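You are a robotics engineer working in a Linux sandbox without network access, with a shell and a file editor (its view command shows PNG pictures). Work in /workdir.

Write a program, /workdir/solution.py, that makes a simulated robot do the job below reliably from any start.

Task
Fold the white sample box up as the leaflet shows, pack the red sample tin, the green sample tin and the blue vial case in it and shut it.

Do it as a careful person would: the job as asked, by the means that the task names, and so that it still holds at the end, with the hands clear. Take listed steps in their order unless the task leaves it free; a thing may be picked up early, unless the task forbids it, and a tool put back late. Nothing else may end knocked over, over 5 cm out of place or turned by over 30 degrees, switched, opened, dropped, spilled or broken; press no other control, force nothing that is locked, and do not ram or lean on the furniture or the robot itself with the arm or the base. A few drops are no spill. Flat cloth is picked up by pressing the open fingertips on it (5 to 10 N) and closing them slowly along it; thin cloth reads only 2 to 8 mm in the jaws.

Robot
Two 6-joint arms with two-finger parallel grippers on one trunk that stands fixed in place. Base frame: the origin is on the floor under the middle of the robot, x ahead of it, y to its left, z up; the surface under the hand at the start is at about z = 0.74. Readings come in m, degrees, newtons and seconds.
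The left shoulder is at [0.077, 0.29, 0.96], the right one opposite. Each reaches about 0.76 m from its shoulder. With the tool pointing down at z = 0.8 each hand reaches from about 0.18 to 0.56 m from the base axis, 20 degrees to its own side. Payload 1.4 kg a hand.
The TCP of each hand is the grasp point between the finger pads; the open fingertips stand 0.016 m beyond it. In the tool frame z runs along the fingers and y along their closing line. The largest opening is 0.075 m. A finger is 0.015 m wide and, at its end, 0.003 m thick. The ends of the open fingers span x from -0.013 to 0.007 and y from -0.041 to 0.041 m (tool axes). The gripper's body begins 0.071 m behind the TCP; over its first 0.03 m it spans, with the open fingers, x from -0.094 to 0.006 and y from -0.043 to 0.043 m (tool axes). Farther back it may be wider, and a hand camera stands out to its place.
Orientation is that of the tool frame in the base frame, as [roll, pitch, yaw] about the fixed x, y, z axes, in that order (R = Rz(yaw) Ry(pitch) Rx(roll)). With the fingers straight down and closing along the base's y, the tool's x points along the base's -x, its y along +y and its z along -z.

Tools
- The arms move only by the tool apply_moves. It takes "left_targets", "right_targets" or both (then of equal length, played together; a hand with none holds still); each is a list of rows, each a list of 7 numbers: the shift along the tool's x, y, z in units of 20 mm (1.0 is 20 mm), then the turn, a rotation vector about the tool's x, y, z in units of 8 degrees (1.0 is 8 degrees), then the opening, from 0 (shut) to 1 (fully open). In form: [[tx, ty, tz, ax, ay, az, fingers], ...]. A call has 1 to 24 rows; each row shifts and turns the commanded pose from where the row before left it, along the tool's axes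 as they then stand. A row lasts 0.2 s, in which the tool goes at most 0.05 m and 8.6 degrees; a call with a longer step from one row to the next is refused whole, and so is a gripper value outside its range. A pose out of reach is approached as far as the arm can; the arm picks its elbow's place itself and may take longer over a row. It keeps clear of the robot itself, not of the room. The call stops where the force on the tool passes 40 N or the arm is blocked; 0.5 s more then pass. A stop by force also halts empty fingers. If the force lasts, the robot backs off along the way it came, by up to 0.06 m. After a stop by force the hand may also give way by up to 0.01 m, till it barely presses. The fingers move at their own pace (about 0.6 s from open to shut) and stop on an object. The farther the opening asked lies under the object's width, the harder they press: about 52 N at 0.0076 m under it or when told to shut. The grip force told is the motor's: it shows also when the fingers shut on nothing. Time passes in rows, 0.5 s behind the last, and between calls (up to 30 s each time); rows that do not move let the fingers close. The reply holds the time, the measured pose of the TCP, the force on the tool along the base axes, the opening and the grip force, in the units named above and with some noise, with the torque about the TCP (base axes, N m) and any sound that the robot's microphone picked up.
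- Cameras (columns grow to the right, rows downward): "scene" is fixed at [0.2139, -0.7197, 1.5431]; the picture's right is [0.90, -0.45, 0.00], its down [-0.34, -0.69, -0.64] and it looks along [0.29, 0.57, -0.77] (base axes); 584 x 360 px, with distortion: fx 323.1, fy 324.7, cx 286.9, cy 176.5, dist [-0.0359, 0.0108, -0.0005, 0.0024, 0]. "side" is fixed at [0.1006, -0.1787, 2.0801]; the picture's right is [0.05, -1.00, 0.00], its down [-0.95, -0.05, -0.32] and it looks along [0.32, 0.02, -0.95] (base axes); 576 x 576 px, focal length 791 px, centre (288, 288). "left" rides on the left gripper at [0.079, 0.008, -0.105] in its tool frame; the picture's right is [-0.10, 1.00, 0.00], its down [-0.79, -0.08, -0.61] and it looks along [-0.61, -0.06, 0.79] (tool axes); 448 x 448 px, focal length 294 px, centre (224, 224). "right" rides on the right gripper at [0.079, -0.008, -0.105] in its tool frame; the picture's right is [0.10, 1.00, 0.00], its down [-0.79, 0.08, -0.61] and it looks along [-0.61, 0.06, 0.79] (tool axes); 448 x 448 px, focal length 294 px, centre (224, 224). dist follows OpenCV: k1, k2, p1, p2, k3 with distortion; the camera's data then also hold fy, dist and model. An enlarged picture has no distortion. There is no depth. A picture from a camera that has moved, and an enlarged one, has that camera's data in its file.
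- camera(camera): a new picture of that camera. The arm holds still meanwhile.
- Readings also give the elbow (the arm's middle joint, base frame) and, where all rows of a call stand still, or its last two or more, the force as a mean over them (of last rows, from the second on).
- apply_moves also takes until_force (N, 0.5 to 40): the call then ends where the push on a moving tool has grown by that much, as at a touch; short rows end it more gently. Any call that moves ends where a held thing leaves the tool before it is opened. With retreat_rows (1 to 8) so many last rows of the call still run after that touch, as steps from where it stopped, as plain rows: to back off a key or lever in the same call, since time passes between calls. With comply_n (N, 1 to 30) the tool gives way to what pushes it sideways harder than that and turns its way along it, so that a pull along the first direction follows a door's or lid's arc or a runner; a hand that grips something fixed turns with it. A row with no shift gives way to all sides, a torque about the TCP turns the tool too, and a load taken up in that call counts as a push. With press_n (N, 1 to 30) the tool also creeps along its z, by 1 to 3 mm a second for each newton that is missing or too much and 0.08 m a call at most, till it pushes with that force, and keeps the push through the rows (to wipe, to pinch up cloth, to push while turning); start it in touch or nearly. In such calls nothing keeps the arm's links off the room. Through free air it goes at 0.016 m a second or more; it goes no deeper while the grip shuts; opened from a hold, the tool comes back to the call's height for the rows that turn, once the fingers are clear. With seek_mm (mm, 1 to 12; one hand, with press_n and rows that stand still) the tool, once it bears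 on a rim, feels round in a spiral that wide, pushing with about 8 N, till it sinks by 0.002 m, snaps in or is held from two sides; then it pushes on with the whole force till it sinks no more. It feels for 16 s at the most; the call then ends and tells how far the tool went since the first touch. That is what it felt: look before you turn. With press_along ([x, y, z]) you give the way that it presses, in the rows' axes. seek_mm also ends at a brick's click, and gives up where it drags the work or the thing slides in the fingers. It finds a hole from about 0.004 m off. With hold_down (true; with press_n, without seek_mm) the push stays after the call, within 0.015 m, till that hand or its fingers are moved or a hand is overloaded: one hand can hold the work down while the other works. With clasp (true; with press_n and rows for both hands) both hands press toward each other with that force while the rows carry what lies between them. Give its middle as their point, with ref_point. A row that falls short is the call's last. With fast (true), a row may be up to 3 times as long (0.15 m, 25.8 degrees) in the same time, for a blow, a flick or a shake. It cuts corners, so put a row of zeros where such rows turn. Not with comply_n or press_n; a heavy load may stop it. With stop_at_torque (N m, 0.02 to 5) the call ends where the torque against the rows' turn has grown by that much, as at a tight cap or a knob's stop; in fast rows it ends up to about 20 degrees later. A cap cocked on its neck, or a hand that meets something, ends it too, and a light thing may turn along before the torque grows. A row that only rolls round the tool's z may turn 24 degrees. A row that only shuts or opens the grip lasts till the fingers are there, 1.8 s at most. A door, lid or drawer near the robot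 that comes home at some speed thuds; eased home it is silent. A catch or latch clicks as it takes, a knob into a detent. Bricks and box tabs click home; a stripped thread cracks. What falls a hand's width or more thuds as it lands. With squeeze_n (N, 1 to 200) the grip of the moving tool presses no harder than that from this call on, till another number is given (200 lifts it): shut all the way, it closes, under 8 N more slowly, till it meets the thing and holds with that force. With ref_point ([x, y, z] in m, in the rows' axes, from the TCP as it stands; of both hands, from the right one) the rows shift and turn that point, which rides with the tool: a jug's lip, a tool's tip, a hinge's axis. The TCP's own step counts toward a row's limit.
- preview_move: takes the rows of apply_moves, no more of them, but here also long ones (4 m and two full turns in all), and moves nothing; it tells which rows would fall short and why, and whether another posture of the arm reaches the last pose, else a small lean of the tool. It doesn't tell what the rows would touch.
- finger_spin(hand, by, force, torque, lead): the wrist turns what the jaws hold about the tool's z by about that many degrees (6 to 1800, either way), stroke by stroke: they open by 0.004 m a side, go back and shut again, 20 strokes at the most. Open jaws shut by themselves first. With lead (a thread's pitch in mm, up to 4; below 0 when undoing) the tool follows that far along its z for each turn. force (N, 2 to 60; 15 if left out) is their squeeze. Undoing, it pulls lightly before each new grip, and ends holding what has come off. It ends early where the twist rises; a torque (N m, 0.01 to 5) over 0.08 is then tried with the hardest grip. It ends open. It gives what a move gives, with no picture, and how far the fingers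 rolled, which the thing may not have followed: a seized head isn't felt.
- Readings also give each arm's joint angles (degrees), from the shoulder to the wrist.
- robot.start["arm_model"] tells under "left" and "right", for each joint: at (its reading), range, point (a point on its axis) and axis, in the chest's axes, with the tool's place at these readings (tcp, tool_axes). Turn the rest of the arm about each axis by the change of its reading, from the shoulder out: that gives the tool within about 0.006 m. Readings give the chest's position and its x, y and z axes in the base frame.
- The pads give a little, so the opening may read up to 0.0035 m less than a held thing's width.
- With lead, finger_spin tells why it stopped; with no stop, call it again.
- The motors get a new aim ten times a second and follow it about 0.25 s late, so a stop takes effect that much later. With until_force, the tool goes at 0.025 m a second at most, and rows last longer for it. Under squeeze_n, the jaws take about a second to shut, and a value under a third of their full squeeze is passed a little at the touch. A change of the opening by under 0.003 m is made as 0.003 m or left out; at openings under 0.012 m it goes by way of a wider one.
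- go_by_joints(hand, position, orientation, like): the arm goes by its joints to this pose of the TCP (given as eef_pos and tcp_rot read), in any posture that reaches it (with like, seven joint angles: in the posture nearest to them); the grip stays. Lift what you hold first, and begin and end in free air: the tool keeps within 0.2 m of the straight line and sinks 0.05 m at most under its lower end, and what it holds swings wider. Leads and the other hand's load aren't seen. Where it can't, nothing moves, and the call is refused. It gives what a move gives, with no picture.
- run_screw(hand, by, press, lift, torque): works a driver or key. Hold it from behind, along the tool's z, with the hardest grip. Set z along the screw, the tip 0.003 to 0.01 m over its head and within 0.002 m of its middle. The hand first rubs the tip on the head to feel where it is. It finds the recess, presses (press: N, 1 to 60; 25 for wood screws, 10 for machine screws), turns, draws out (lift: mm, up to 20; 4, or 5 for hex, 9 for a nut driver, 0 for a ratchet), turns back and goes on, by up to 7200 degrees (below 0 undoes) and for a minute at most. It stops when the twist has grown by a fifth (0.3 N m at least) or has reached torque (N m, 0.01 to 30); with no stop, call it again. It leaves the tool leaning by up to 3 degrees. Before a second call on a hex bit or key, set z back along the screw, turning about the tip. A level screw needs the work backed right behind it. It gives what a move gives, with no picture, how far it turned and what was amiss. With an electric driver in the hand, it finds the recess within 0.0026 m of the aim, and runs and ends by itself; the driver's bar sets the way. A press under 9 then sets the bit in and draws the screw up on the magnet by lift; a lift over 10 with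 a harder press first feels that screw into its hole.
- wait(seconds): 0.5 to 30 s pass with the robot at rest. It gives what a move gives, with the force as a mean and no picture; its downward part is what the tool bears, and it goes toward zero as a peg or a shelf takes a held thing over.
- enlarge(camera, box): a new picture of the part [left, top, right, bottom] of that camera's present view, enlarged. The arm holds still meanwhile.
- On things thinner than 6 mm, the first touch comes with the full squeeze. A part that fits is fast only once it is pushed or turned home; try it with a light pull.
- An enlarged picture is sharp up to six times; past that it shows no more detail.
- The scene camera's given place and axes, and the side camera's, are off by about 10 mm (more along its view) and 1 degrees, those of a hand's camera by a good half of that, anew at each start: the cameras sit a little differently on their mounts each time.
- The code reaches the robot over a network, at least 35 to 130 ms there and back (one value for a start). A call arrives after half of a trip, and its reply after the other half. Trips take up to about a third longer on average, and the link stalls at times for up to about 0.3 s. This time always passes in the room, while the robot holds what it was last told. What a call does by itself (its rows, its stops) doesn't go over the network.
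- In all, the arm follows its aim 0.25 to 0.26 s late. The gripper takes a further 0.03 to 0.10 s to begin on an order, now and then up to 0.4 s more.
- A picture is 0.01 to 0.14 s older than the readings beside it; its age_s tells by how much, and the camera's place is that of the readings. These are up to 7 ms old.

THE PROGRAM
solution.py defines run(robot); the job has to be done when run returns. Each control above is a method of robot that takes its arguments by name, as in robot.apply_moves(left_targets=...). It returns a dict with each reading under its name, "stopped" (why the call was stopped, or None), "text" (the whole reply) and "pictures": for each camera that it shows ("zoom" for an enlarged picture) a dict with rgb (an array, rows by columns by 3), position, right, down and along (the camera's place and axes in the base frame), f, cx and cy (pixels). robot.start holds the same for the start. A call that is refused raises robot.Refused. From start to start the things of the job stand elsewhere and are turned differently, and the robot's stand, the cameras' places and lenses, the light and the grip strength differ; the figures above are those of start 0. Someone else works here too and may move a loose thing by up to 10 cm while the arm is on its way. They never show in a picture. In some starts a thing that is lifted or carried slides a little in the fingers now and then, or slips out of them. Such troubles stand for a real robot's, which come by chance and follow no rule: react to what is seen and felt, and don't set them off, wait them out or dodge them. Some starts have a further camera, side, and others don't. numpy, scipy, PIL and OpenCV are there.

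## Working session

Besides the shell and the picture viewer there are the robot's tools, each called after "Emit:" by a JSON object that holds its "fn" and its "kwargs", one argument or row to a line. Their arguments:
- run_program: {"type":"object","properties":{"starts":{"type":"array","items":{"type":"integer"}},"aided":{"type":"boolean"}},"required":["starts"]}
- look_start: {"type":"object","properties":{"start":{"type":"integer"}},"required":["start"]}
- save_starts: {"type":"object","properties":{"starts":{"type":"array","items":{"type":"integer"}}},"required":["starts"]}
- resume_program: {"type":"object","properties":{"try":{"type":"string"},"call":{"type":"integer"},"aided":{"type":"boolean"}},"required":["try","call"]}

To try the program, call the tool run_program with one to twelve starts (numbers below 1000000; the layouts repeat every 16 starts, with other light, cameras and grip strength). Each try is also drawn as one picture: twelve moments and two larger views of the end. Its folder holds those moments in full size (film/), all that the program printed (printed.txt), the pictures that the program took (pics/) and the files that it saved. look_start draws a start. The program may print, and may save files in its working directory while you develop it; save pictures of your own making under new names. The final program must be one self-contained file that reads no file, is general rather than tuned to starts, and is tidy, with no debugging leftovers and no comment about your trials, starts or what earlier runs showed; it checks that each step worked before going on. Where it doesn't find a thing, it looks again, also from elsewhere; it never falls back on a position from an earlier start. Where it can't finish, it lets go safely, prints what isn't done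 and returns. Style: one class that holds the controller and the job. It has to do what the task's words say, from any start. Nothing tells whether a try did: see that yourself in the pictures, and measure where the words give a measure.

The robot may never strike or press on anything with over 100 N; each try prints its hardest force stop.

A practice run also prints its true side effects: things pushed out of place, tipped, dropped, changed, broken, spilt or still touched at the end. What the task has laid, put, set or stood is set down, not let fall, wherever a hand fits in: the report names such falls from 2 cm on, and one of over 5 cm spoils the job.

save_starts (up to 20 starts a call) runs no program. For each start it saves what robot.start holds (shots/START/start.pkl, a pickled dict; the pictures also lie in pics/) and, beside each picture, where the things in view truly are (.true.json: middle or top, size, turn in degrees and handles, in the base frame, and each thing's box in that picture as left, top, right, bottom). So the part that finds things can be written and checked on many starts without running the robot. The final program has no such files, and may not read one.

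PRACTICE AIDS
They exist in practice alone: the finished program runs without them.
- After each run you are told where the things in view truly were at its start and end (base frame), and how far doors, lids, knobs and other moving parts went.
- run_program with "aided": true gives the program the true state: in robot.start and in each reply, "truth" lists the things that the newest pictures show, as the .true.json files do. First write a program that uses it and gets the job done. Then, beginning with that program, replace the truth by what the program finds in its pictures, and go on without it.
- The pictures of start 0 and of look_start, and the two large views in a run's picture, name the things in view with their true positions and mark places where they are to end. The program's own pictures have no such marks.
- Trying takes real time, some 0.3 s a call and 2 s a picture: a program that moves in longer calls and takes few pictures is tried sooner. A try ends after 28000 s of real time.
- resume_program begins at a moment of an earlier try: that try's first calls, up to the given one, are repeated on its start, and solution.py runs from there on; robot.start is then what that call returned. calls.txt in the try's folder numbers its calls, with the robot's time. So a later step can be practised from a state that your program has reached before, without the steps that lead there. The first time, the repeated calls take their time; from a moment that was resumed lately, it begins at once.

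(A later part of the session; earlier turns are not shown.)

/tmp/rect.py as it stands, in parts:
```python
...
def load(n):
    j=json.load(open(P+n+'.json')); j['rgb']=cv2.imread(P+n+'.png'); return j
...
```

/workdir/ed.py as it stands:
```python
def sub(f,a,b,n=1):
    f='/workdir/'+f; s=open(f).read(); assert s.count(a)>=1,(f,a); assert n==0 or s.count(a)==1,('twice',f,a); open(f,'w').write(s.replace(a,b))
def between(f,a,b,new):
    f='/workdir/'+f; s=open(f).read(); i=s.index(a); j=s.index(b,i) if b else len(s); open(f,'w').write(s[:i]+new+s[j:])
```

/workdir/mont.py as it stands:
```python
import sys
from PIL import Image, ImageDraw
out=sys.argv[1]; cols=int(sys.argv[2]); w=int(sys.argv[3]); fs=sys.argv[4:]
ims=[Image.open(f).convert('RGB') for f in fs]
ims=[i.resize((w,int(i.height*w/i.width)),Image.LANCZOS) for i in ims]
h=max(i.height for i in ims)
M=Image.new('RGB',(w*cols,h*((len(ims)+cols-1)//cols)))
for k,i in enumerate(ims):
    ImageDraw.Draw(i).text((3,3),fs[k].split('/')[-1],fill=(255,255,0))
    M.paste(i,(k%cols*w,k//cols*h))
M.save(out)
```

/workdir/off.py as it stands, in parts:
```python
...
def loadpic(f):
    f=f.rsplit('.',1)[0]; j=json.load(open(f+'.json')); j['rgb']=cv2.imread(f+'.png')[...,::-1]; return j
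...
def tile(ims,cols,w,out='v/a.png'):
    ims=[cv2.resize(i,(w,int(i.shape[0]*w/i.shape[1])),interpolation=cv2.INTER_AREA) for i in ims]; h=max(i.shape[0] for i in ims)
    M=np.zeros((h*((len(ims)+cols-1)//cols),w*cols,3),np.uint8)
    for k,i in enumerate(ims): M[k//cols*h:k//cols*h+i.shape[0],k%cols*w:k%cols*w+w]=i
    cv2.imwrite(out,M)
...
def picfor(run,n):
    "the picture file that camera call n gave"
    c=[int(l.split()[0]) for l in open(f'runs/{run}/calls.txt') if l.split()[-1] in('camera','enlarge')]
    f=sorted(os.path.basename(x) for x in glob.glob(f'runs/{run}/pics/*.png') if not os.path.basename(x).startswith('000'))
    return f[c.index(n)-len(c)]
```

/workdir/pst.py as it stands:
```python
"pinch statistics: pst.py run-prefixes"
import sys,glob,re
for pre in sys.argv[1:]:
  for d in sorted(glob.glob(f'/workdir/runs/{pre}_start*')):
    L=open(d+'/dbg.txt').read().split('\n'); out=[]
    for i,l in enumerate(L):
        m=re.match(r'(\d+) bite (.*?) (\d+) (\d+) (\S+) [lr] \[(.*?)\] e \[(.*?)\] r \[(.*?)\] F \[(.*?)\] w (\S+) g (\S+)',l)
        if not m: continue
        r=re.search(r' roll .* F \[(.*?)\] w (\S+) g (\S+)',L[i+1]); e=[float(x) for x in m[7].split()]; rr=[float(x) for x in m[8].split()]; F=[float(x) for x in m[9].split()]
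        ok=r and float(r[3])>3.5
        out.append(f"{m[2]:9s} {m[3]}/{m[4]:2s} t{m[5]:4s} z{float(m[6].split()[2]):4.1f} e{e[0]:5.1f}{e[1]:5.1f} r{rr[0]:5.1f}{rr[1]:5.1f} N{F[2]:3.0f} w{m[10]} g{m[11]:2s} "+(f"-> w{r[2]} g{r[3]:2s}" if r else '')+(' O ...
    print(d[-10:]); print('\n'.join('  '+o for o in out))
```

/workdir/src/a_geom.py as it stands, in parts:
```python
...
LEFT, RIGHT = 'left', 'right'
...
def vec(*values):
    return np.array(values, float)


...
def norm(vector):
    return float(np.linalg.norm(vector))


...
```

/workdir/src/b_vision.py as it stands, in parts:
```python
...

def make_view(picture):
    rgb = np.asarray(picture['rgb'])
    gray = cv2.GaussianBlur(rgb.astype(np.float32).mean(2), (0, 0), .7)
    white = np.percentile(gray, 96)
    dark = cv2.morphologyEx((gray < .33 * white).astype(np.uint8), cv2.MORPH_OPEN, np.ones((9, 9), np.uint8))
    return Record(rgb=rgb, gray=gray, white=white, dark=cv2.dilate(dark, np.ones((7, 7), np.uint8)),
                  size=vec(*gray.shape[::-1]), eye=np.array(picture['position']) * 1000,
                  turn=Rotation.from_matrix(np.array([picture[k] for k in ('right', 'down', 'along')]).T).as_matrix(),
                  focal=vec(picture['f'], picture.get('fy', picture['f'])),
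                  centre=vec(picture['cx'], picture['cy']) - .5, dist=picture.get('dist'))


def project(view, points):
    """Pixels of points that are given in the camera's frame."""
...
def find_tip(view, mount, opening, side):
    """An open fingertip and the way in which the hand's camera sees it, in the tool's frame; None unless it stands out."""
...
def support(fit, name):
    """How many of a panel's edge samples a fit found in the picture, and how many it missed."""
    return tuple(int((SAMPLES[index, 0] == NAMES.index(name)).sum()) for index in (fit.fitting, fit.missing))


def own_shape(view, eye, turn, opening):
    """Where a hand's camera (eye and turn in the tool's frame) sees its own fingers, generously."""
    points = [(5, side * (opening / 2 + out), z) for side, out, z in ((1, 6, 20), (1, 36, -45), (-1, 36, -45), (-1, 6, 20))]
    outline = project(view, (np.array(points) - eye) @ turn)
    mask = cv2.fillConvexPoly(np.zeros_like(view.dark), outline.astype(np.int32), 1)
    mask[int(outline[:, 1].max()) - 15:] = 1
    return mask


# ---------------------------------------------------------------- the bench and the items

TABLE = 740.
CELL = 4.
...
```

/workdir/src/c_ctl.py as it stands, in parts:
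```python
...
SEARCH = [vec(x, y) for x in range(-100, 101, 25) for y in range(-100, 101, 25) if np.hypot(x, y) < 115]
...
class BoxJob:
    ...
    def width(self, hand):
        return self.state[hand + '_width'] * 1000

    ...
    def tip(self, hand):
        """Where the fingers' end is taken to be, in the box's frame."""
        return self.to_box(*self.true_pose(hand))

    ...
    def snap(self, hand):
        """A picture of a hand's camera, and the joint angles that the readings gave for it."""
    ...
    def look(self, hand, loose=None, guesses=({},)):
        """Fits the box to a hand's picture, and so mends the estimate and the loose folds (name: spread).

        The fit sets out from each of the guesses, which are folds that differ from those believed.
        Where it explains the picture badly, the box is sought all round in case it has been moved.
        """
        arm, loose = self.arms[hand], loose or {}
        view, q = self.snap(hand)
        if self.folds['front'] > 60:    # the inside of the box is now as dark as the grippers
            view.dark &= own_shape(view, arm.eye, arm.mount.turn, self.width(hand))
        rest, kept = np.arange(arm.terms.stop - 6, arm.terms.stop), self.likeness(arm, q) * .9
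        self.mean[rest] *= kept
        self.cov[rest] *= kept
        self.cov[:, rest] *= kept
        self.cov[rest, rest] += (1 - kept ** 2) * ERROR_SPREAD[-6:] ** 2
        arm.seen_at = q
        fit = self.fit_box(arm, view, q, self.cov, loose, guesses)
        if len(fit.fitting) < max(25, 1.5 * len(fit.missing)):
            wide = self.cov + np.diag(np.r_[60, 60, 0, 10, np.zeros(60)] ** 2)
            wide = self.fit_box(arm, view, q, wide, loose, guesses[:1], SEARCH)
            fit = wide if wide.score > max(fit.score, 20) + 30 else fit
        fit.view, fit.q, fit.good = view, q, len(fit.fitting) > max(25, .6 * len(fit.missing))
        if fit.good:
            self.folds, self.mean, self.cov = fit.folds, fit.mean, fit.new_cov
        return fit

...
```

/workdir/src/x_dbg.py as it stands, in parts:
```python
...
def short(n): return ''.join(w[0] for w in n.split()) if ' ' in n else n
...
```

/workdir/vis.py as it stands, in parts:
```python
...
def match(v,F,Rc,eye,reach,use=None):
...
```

```bash
cd /workdir && python3 pst.py 075 | grep -v "^075_start5"; python3 mont.py /tmp/m.png 3 520 runs/075_start5/pics/000_left.png runs/075_start5/pics/012_left.png runs/075_start5/pics/063_left.png runs/075_start10/fit362.jpg runs/075_start1/fit042.jpg runs/075_start1/fit079.jpg; git -C /workdir log --oneline 2>/dev/null | head -3; ls /workdir
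```

```text
075_start0
  far side  54/0  t-2.0 z-3.4 e -6.7  0.5 r -0.1  1.5 N 22 w45.3 g11 -> w44.4 g7  OK
  near side 40/0  t-3.5 z-0.4 e  0.5 -1.5 r -0.4 -0.9 N 26 w44.9 g13 -> w44.4 g11 OK
  near wing 44/0  t-3.5 z 0.2 e  3.2 -0.5 r -0.0 -0.8 N 24 w36.5 g12 -> w36.3 g12 OK
  far wing  54/0  t-2.0 z-2.7 e -9.0  0.5 r  0.7  1.9 N 19 w36.7 g14 -> w36.3 g11 OK
  flap      54/0  t-2.0 z-2.1 e -1.2  5.5 r  1.6  0.2 N 22 w35.6 g13 -> w35.4 g12 OK
  inner     42/0  t-2.0 z-2.0 e -1.8 -5.0 r -1.1  0.7 N 22 w42.7 g10 -> w42.7 g10 OK
075_start1
  near side 42/0  t-3.5 z-2.0 e -1.1  0.0 r  0.3  0.3 N 25 w46.4 g11 -> w45.5 g6  OK
  near side 42/0  t-3.5 z-2.4 e  0.9 -0.6 r  0.1 -0.1 N 24 w43.8 g13  --
  near side 40/0  t-2.5 z-2.6 e  4.8  0.2 r  0.1 -0.9 N 23 w45.2 g10  --
  near side 38/0  t-2.5 z-1.3 e  6.7  1.2 r  0.6 -1.3 N 24 w40.9 g8   --
  near side 38/0  t-4.5 z-1.2 e -0.3 -0.2 r  0.2  0.4 N 25 w36.8 g7   --
  near side 38/0  t-3.5 z-1.9 e  3.2  1.0 r  0.6 -0.2 N 26 w41.2 g8   --
  near wing 50/0  t-3.5 z-1.1 e  0.9  0.8 r  0.7 -0.4 N 22 w36.5 g13 -> w36.2 g12 OK
  far side  54/0  t-2.0 z-4.5 e -5.2  4.6 r  0.7  1.3 N 20 w46.4 g14 -> w45.2 g7  OK
  far wing  54/0  t-2.0 z-5.2 e -9.5  2.3 r  0.3  2.1 N 20 w36.8 g14 -> w36.2 g10 OK
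  flap      54/0  t-2.0 z-2.7 e -1.3  5.1 r  1.2  0.6 N 20 w36.5 g13 -> w36.2 g12 OK
  inner     46/0  t-2.0 z-3.3 e -2.5 -6.0 r -1.2  0.0 N 21 w43.2 g13 -> w42.6 g10 OK
75_start10
  far side  54/0  t-2.0 z-1.3 e -9.3 -0.2 r -0.4  2.0 N 21 w46.2 g7  -> w45.0 g9  OK
  near side 38/0  t-3.5 z-0.5 e -3.5  0.7 r  0.4  1.0 N 29 w47.3 g7  -> w45.5 g9  OK
  near wing 44/0  t-3.5 z-1.6 e -0.4 -1.1 r -0.1  0.1 N 27 w36.5 g14 -> w36.2 g13 OK
  far wing  54/0  t-2.0 z-0.3 e -9.8  1.4 r  0.4  2.2 N 22 w37.5 g12 -> w28.0 g0  --
  flap      54/0  t-2.0 z 0.1 e -1.8  4.7 r  1.0  0.5 N 23 w36.5 g12 -> w36.2 g11 OK
  inner     46/0  t-2.0 z-3.0 e -2.2 -4.9 r -0.8 -0.2 N 21 w42.0 g12 -> w42.0 g11 OK
075_start3
  far side  54/0  t-2.0 z-3.0 e -7.9  2.3 r  0.2  1.8 N 23 w45.4 g5  -> w44.8 g9  OK
  near side 42/0  t-3.5 z-0.1 e -2.6  0.3 r  0.6  0.6 N 26 w45.1 g6  -> w44.5 g10 OK
  near wing 50/0  t-3.5 z-0.1 e  0.8  2.7 r  0.8 -0.4 N 23 w36.5 g12 -> w36.5 g12 OK
  far wing  54/0  t-2.0 z-3.1 e -9.8  0.8 r  0.6  2.3 N 22 w36.2 g12 -> w28.2 g0  --
  far wing  54/0  t-1.0 z-2.7 e-10.0  1.9 r  0.3  2.4 N 22 w37.8 g12 -> w35.5 g10 OK
  flap      54/0  t-2.0 z-0.4 e -0.1  5.0 r  1.0  0.2 N 20 w35.8 g12 -> w25.3 g0  --
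  flap      54/0  t-1.0 z-0.4 e  0.3  5.5 r  1.2  0.2 N 22 w36.2 g16 -> w28.2 g0  --
  flap      54/0  t-3.5 z-0.9 e -0.5  3.8 r  0.6  0.2 N 21 w35.8 g15 -> w35.8 g14 OK
  inner     42/0  t-2.0 z-0.9 e -3.5 -3.6 r -0.9  0.1 N 24 w43.5 g13 -> w42.6 g7  OK

075_start6
  far side  54/0  t-2.0 z-4.7 e -8.0  1.8 r  0.3  1.8 N 21 w44.5 g13 -> w44.2 g12 OK
  near side 42/0  t-3.5 z-1.8 e -0.5 -1.7 r  0.1  0.1 N 28 w45.5 g13 -> w44.7 g8  OK
  near wing 50/0  t-3.5 z-0.3 e  2.1  0.2 r  0.4 -0.4 N 23 w36.2 g12 -> w36.0 g11 OK
  far wing  54/0  t-2.0 z-4.3 e -7.1 -0.1 r  0.6  2.0 N 20 w36.0 g13 -> w36.0 g11 OK
  flap      54/0  t-2.0 z-3.5 e -0.1  4.6 r  1.1  0.4 N 21 w35.0 g10 -> w35.0 g9  OK
  inner     44/0  t-2.0 z-2.4 e -2.6 -4.2 r -0.8  0.5 N 22 w41.3 g9  -> w41.3 g9  OK
cal.pkl
dev.py
dry.py
ed.py
exp
kin.py
last.sh
layouts.npy
lg.sh
lib0.py
lib1.py
mk.sh
mont.py
off.py
old
pics
pst.py
runs
shots
solution.py
src
start0
sw.sh
v
vis.py
```

View /tmp/m.png

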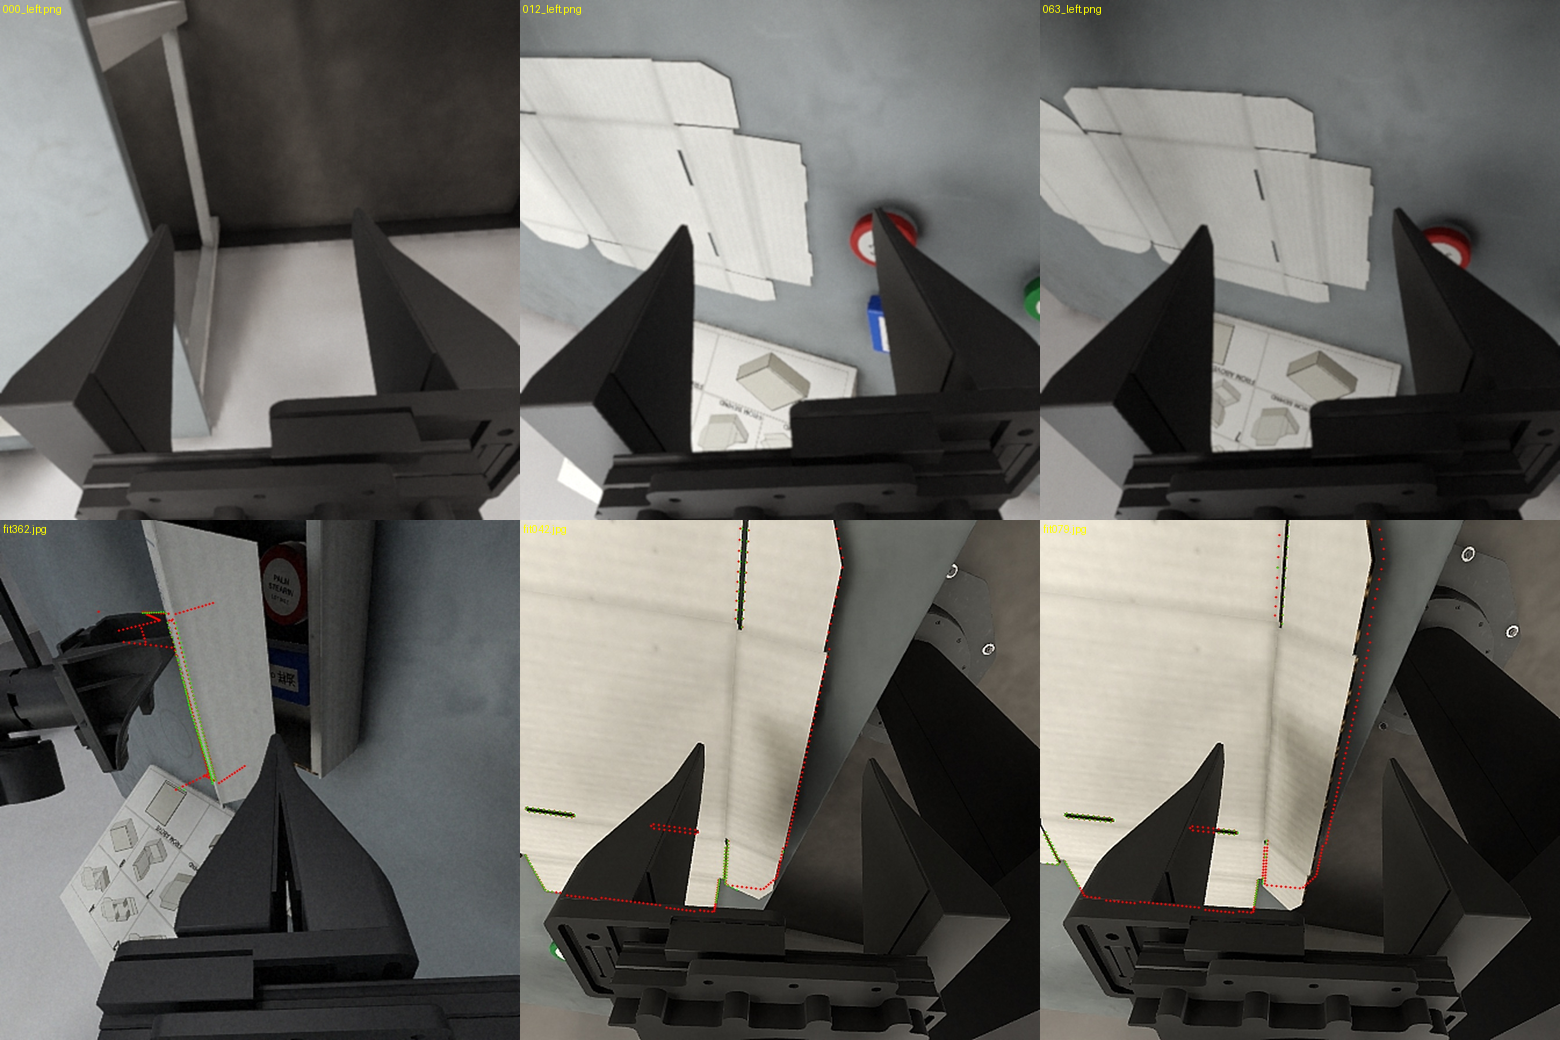

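```bash
cd /workdir && (git --version && git init -q . 2>/dev/null; printf 'runs\nshots\nv\nold\npics\nstart0\n*.pkl\n*.npy\n__pycache__\n' > .gitignore; git add -A >/dev/null 2>&1; git -c user.name=me -c user.email=me@x commit -qm base; git log --oneline | head -2)
cat > rl.py <<'E'
"re-run saved looks: from rl import *; s,f=relook('075_start10',362)"
exec(open('/workdir/off.py').read())
import re as _re
def saved(run,n):
    h,loose,guesses,d,state=pickle.load(open(f'runs/{run}/look{n:03d}.pkl','rb'))
    s=BoxJob.__new__(BoxJob); s.__dict__.update(d); s.state=state
    P=loadpic(f'runs/{run}/pics/{picfor(run,n)}'); s.call=lambda c,**k:{'pictures':{h:P}}
    return s,h,loose,guesses
def relook(run,n,**k):
    s,h,loose,guesses=saved(run,n); p0=s.tip(h)[0]; f=s.look(h,loose,guesses,**k); f.dp=s.tip(h)[0]-p0; f.loose=loose or {}
    return s,f
def draw(f,mask=False):
    im=np.ascontiguousarray(f.view.rgb[...,::-1]).copy()
    if mask: im[f.view.dark>0]=(im[f.view.dark>0]*.6+(70,0,0)).astype(np.uint8)
    im=cv2.resize(im,None,fx=2,fy=2,interpolation=cv2.INTER_CUBIC)
    for pts,col,r in ((f.found.expected,(0,0,255),6),(f.found.pixels,(0,255,0),4)):
        for u in pts: cv2.circle(im,tuple(int(round(a)) for a in ((u+.5)*2-.5)*4),r,col,-1,cv2.LINE_AA,2)
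    return im
E
python3 - <<'E'
exec(open('rl.py').read())
s,h,loose,g=saved('075_start10',362); print(h,loose,g,{k:round(v) for k,v in s.folds.items()})
SEARCH[:]=[vec(0,0)]
s,f=relook('075_start10',362); print(len(f.fitting),len(f.missing),f.score,f.dp,{k:(round(f.folds[k]),support(f,k)) for k in f.folds}, f.view.white)
ims=[draw(f,1)]
for r,n in (('075_start3',None),('075_start6',None),('075_start1',None)):
    n=[int(l.split()[0]) for l in open(f'runs/{r}/dbg.txt') if ' look l' in l and 'flap=' in l and 'lid=' in l and 'back=' not in l][-1]
    s,f=relook(r,n); print(r,n,len(f.fitting),len(f.missing),f.score,f.dp,{k:(round(f.folds[k]),support(f,k)) for k in f.loose}, f.view.white); ims.append(draw(f,1))
tile(ims,2,760)
E
```

```text
left {'lid': 5, 'flap': 4} [{'lid': 60}, {'lid': 48}, {'lid': 72}, {'lid': 36}] {'front': 90, 'top': 90, 'inner': 90, 'back': 90, 'lid': 60, 'flap': 71, 'far side': 90, 'near side': 90, 'far front ear': 90, 'near front ear': 90, 'far back ear': 91, 'near back ear': 91, 'far wing': 96, 'near wing': 93}
50 40 37.66381831220674 [-1.9 -2.4  1. ] {'front': (90, (0, 8)), 'top': (90, (17, 31)), 'inner': (90, (0, 0)), 'back': (90, (0, 0)), 'lid': (62, (0, 0)), 'flap': (71, (32, 0)), 'far side': (90, (1, 1)), 'near side': (90, (0, 0)), 'far front ear': (90, (0, 0)), 'near front ear': (90, (0, 0)), 'far back ear': (91, (0, 0)), 'near back ear': (91, (0, 0)), 'far wing': (96, (0, 0)), 'near wing': (93, (0, 0))} 171.35464
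075_start3 420 111 70 87.6734494314815 [ 2.3 -3.3 -0.8] {'lid': (66, (49, 6)), 'flap': (70, (38, 0))} 199.51553
075_start6 367 56 58 37.54726356506834 [ 3.1 -5.4  1. ] {'lid': (62, (0, 0)), 'flap': (67, (25, 0))} 186.83281
075_start1 422 141 55 122.77840822489095 [-1.5 -3.9  0.5] {'lid': (66, (75, 1)), 'flap': (69, (26, 10))} 177.65683bash: git: command not found
bash: git: command not found
bash: git: command not found
```

View /workdir/v/a.png

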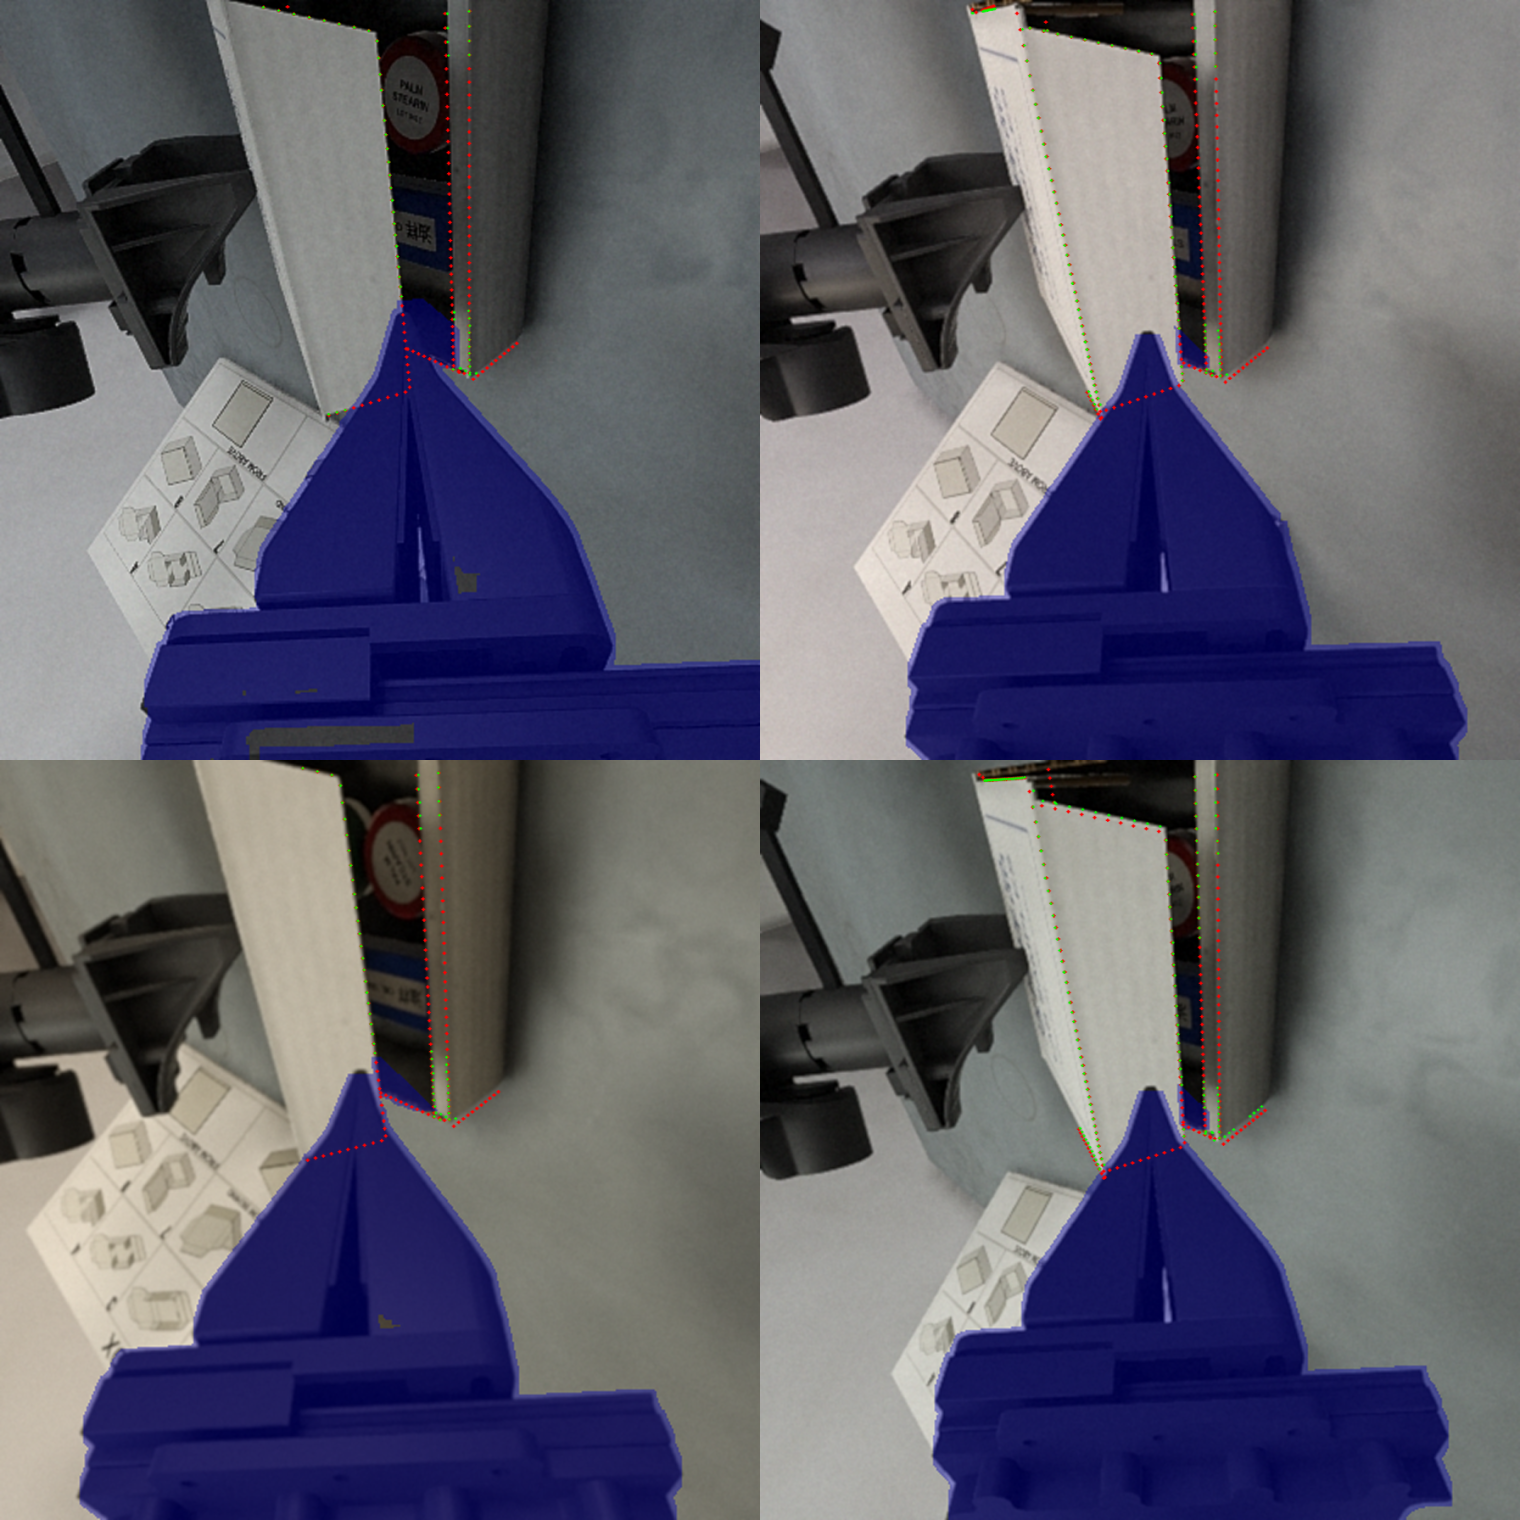

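```bash
cd /workdir && mkdir -p old/v075 && cp src/*.py old/v075/ && cat > reg.py <<'E'
"regression of saved looks against truth: python3 reg.py out.pkl part nparts run..."
exec(open('/workdir/rl.py').read())
import time
cv2.setNumThreads(1)
def truth_after(L,i):
    "true folds from the next line that has any"
    for l in L[i+1:i+3]:
        if l.startswith('MARK'): continue
        if ' | d ' in l: return {k:float(v) for k,v in _re.findall(r'(\w+)=(-?\d+)(?= )',l.split(' | d ')[0].split(' g ')[-1]+' ') if k!='t'}
    return {}
out={}
for run in sys.argv[4:][int(sys.argv[2])::int(sys.argv[3])]:
    L=open(f'runs/{run}/dbg.txt').read().split('\n')
    for i,l in enumerate(L):
        m=_re.match(r'(\d+) look [lr] (ok|BAD) (\d+) - (\d+) dp \[(.*?)\] dr \[.*?\](.*)',l)
        if not m: continue
        n=int(m[1]); t=time.time()
        try: s,f=relook(run,n)
        except Mishap as e: print(run,n,e); continue
        out[run,n]=dict(old=(m[2],int(m[3]),int(m[4]),vec(*map(float,m[5].split())),{k:(float(a),int(b),int(c)) for k,a,b,c in _re.findall(r'(\w+)=(-?\d+)\((\d+), (\d+)\)',m[6])}),
            new=('ok' if f.good else 'BAD',len(f.fitting),len(f.missing),f.dp,{short(k):(s.folds[k],*support(f,k)) for k in f.loose}),true=truth_after(L,i),t=time.time()-t)
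pickle.dump(out,open(sys.argv[1]+sys.argv[2],'wb'))
E
python3 - <<'E'
from ed import *
between('src/b_vision.py','def own_shape(','# ---------------------------------------------------------------- the bench', '''def own_shape(view, eye, turn, opening):
    """Where a hand's camera (eye and turn in the tool's frame) sees its own fingers and their rail, generously."""
    mask = np.zeros(view.gray.shape, np.uint8)
    for side in (1, -1):
        points = [(x, side * (opening / 2 + out), z) for x, out, z in FINGER]
        outline = project(view, (np.array(points) - eye) @ turn)
        cv2.fillConvexPoly(mask, cv2.convexHull(outline.astype(np.int32)), 1)
    mask[int(project(view, (vec(-70, 0, -58) - eye) @ turn)[1]):] = 1
    return mask


''')
sub('src/b_vision.py','def make_view(picture):', '''FINGER = [(6, -3, 20), (6, 7, 20), (-12, -4, 16), (6, 38, -45), (6, 38, -70), (6, -5, -70), (-70, -6, -62)]   # x, outward, z


def make_view(picture):''')
E
python3 - <<'E'
exec(open('/workdir/rl.py').read())
ims=[]
for r,n in (('075_start1',42),('075_start3',420),('075_start10',336),('075_start6',10),('075_start0',10),('073_start7',7)):
    s,h,loose,g=saved(r,n); v,q=s.snap(h); a=s.arms[h]; m=own_shape(v,a.eye,a.mount.turn,s.width(h))
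    im=np.ascontiguousarray(v.rgb[...,::-1]).copy(); im=np.clip(im*1.4,0,255).astype(np.uint8); cv2.drawContours(im,cv2.findContours(m,cv2.RETR_LIST,cv2.CHAIN_APPROX_NONE)[0],-1,(0,0,255),1); ims.append(im)
tile(ims,3,448)
E
```

```text
(no output)
```

View /workdir/v/a.png

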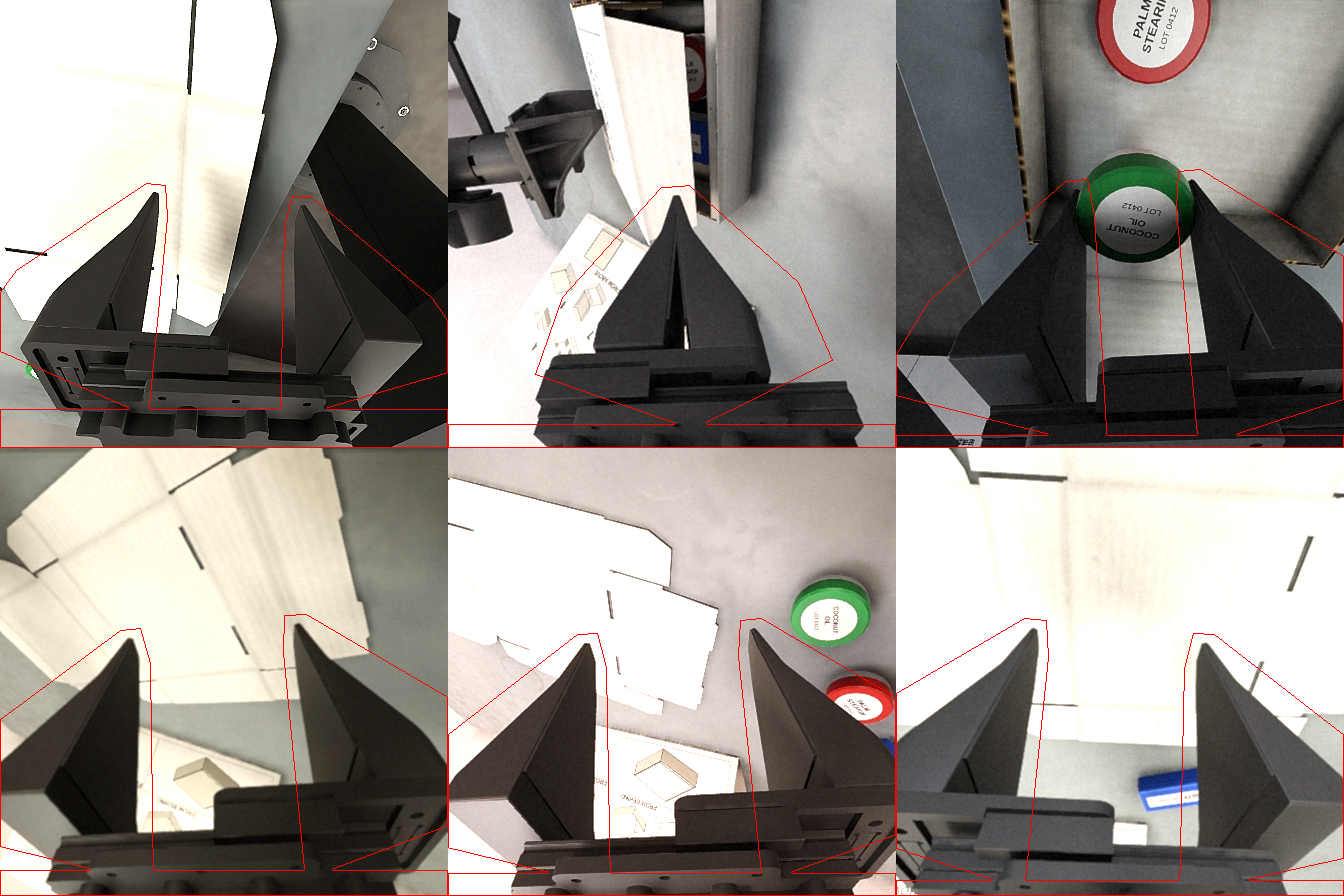

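```bash
cd /workdir && python3 - <<'E'
from ed import *
between('src/b_vision.py','def own_shape(','# ---------------------------------------------------------------- the bench', '''def own_shape(view, eye, turn, opening):
    """Where a hand's camera (eye and turn in the tool's frame) sees its own fingers and their rail, generously."""
    finger = [(6, -3, 20), (6, 6, 20), (-12, -3, 16), (6, 29, -45), (6, 29, -70), (6, -3, -70), (-70, -3, -62)]
    parts = [[(x, side * (opening / 2 + out), z) for x, out, z in finger] for side in (1, -1)]
    mask = np.zeros(view.gray.shape, np.uint8)
    for part in (*parts, list(product((6,), (-150, 150), (-56, -115)))):
        cv2.fillConvexPoly(mask, cv2.convexHull(project(view, (np.array(part) - eye) @ turn).astype(np.int32)), 1)
    return mask


''')
sub('src/b_vision.py','''FINGER = [(6, -3, 20), (6, 7, 20), (-12, -4, 16), (6, 38, -45), (6, 38, -70), (6, -5, -70), (-70, -6, -62)]   # x, outward, z


''','')
sub('src/c_ctl.py','''        if self.folds['front'] > 60:    # the inside of the box is now as dark as the grippers
            view.dark &= own_shape(view, arm.eye, arm.mount.turn, self.width(hand))
''','''        view.dark &= own_shape(view, arm.eye, arm.mount.turn, self.width(hand))     # shadows are as dark as the fingers
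''')
E
python3 - <<'E'
exec(open('/workdir/rl.py').read())
ims=[]
for r,n in (('075_start1',42),('075_start3',420),('075_start10',336),('075_start6',10)):
    s,f=relook(r,n); ims.append(draw(f,1))
tile(ims,4,380)
E
R="073_start2 073_start4 073_start7 073_start8 073_start9 073_start12 074_start9 075_start0 075_start1 075_start3 075_start6 075_start10"
time (OMP_NUM_THREADS=1 python3 reg.py /tmp/regA 0 2 $R & OMP_NUM_THREADS=1 python3 reg.py /tmp/regA 1 2 $R; wait)
```

```text
real	2m32.231s
user	4m38.635s
sys	0m1.011s
```

View /workdir/v/a.png

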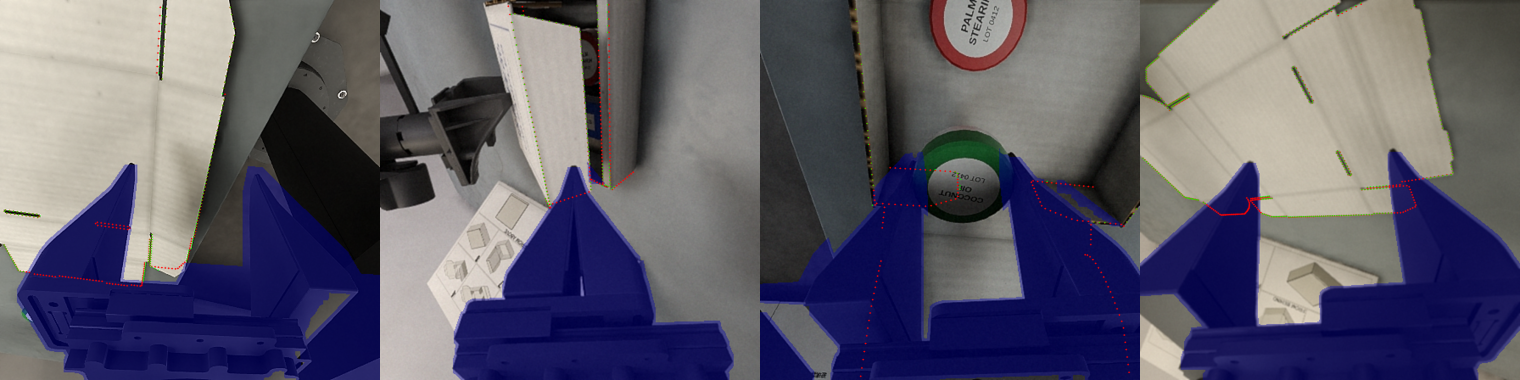

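```bash
cd /workdir && cat > regc.py <<'E'
import pickle,sys,numpy as np
np.set_printoptions(precision=1,suppress=True)
o={}
for k in (0,1): o.update(pickle.load(open(sys.argv[1]+str(k),'rb')))
eo=[];en=[]
for (run,n),r in sorted(o.items()):
    a,b,T=r['old'],r['new'],r['true']; msg=''
    if a[0]!=b[0]: msg+=f' {a[0]}->{b[0]}'
    if np.linalg.norm(a[3]-b[3])>2.5: msg+=f' dp {a[3]}->{b[3]}'
    for k,v in b[4].items():
        if k in T and k in a[4] and k not in('ffe','nfe','fbe','nbe') or (k in T and k in a[4] and T[k]>30):
            x,y=abs(a[4][k][0]-T[k]),abs(v[0]-T[k]); eo.append(x); en.append(y)
            if y>x+3 or y>9: msg+=f' {k} T{T[k]:.0f} {a[4][k]}->({v[0]:.0f},{v[1]},{v[2]})'
    if r['t']>3: msg+=f' t{r["t"]:.0f}'
    if msg: print(run[:3]+run[9:],n,a[1:3],b[1:3],msg)
print(len(o),'looks; fold err old',np.mean(eo).round(2),'new',np.mean(en).round(2))
E
python3 regc.py /tmp/regA
```

```text
07312 90 (46, 28) (115, 18)  dp [4.4 4.2 0.6]->[ 3.8 10.8  0.6]
07312 394 (146, 91) (142, 102)  t3
07312 403 (103, 16) (103, 16)  back T91 (15.0, 12, 0)->(15,12,0) lid T28 (-1.0, 0, 0)->(-1,0,0)
07312 455 (75, 60) (75, 60)  t4
0732 357 (92, 109) (96, 113)  t3
0732 360 (45, 32) (45, 32)  t3
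0732 366 (119, 27) (119, 27)  back T91 (16.0, 16, 0)->(16,16,0) lid T28 (-1.0, 0, 0)->(-1,0,0)
0732 373 (113, 97) (113, 97)  t4
0732 423 (105, 82) (105, 82)  t4
0734 351 (128, 98) (128, 103)  t3
0734 360 (142, 23) (142, 23)  back T90 (15.0, 12, 0)->(15,12,0) lid T28 (-0.0, 0, 0)->(-0,0,0)
0737 146 (47, 49) (84, 18)  dp [-2.2  4.7 -0.2]->[3.6 4.5 0.2]
0737 172 (46, 57) (55, 40)  t3
0737 304 (108, 112) (111, 115)  t3
0737 313 (110, 35) (110, 35)  back T90 (18.0, 12, 0)->(18,12,0) lid T28 (-1.0, 0, 0)->(-1,0,0)
0738 256 (102, 76) (131, 91)  t4
0738 363 (116, 17) (116, 17)  back T90 (16.0, 12, 0)->(16,12,0) lid T28 (-1.0, 0, 0)->(-1,0,0)
0749 196 (116, 6) (127, 17)  fw T40 (40.0, 28, 0)->(35,34,13)
0749 395 (101, 101) (106, 106)  t3
0749 404 (125, 47) (125, 47)  back T90 (14.0, 12, 0)->(14,12,0) lid T28 (0.0, 0, 0)->(0,0,0)
0750 316 (122, 98) (127, 98)  t4
0750 325 (123, 20) (123, 20)  back T90 (16.0, 12, 0)->(16,12,0) lid T27 (-1.0, 0, 0)->(-1,0,0)
0750 351 (44, 34) (44, 33)  t3
0751 42 (85, 22) (142, 28)  ns T21 (-0.0, 0, 0)->(-2,38,1)
0751 55 (79, 25) (82, 69)  dp [-13.  -3.   0.]->[-17.4   2.3   0.1] ns T33 (-0.0, 0, 0)->(-1,14,14) t3
0751 79 (87, 38) (87, 38)  ns T43 (-0.0, 0, 0)->(-0,0,0)
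0751 88 (88, 41) (88, 41)  ns T41 (0.0, 0, 0)->(0,0,0)
0751 97 (86, 41) (86, 41)  ns T42 (0.0, 0, 0)->(0,0,0)
0751 111 (112, 41) (112, 41)  ns T41 (21.0, 0, 0)->(21,0,0)
0751 162 (59, 48) (69, 56)  t4
0751 164 (122, 5) (126, 7)  t4
0751 355 (132, 93) (135, 96)  t4
0751 364 (150, 8) (150, 8)  back T90 (16.0, 18, 0)->(16,18,0) lid T28 (-0.0, 0, 0)->(-0,0,0)
0751 371 (128, 95) (128, 95)  t4
07510 51 (78, 88) (102, 87)  t4
07510 53 (133, 17) (138, 14)  t3
07510 295 (99, 74) (97, 82)  t3
07510 304 (106, 41) (106, 41)  back T90 (14.0, 12, 0)->(14,12,0) lid T28 (-1.0, 0, 0)->(-1,0,0)
07510 362 (126, 43) (126, 43)  lid T61 (74.0, 0, 0)->(74,0,0) t4
07510 370 (5, 97) (5, 97)  back T63 (90.0, 0, 0)->(90,0,0) lid T53 (74.0, 0, 68)->(74,0,68) t3
07510 378 (4, 28) (3, 23)  back T62 (90.0, 0, 0)->(90,0,0) lid T44 (74.0, 0, 8)->(74,0,7) t3
07510 386 (11, 63) (11, 63)  back T60 (90.0, 0, 0)->(90,0,0) lid T40 (74.0, 0, 20)->(74,0,20) t4
07510 394 (10, 66) (10, 66)  back T60 (90.0, 0, 0)->(90,0,0) lid T40 (74.0, 0, 19)->(74,0,19) t4
0753 357 (112, 107) (115, 113)  t3
0753 366 (149, 16) (149, 16)  back T90 (15.0, 18, 0)->(15,18,0) lid T28 (-0.0, 0, 0)->(-0,0,0)
0753 373 (134, 92) (134, 92)  t4
0756 300 (98, 109) (99, 114)  t3
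0756 309 (122, 20) (122, 20)  back T90 (16.0, 16, 0)->(16,16,0) lid T28 (-0.0, 0, 0)->(-0,0,0)
0756 316 (113, 91) (113, 92)  t4
0756 360 (97, 70) (97, 70)  t4
0756 367 (56, 58) (56, 58)  t4
725 looks; fold err old 5.52 new 5.27
```

```bash
cd /workdir && cat > /tmp/t.py <<'E'
exec(open('/workdir/rl.py').read())
st=pickle.load(open('shots/5/start.pkl','rb')); s=BoxJob(Record(start=st,Refused=KeyError)); a=s.arms[LEFT]; print(a.tips,a.mount.eye)
ims=[]
for p in ('000','012','029','046','063','080'):
    v=make_view(loadpic(f'runs/075_start5/pics/{p}_left.png')); T=[find_tip(v,a.mount,75,side) for side in (-1,1)]
    print(p,[t is not None for t in T])
    if all(T):
        planes=[(tip,np.eye(3)-np.outer(r,r)) for tip,r in T]; eye=np.linalg.solve(sum(p for _,p in planes),sum(p@t for t,p in planes)); print('   eye',eye-a.mount.eye,norm(planes[0][1]@(eye-planes[0][0])))
    ims.append(cv2.resize(np.ascontiguousarray(v.rgb[150:250,110:350,::-1]),None,fx=3,fy=3,interpolation=cv2.INTER_NEAREST))
tile(ims,2,720)
E
python3 /tmp/t.py
```

```text
[None, None] [  78.6    8.4 -104.9]
000 [False, False]
012 [True, False]
029 [True, False]
046 [True, False]
063 [True, False]
080 [True, False]
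```

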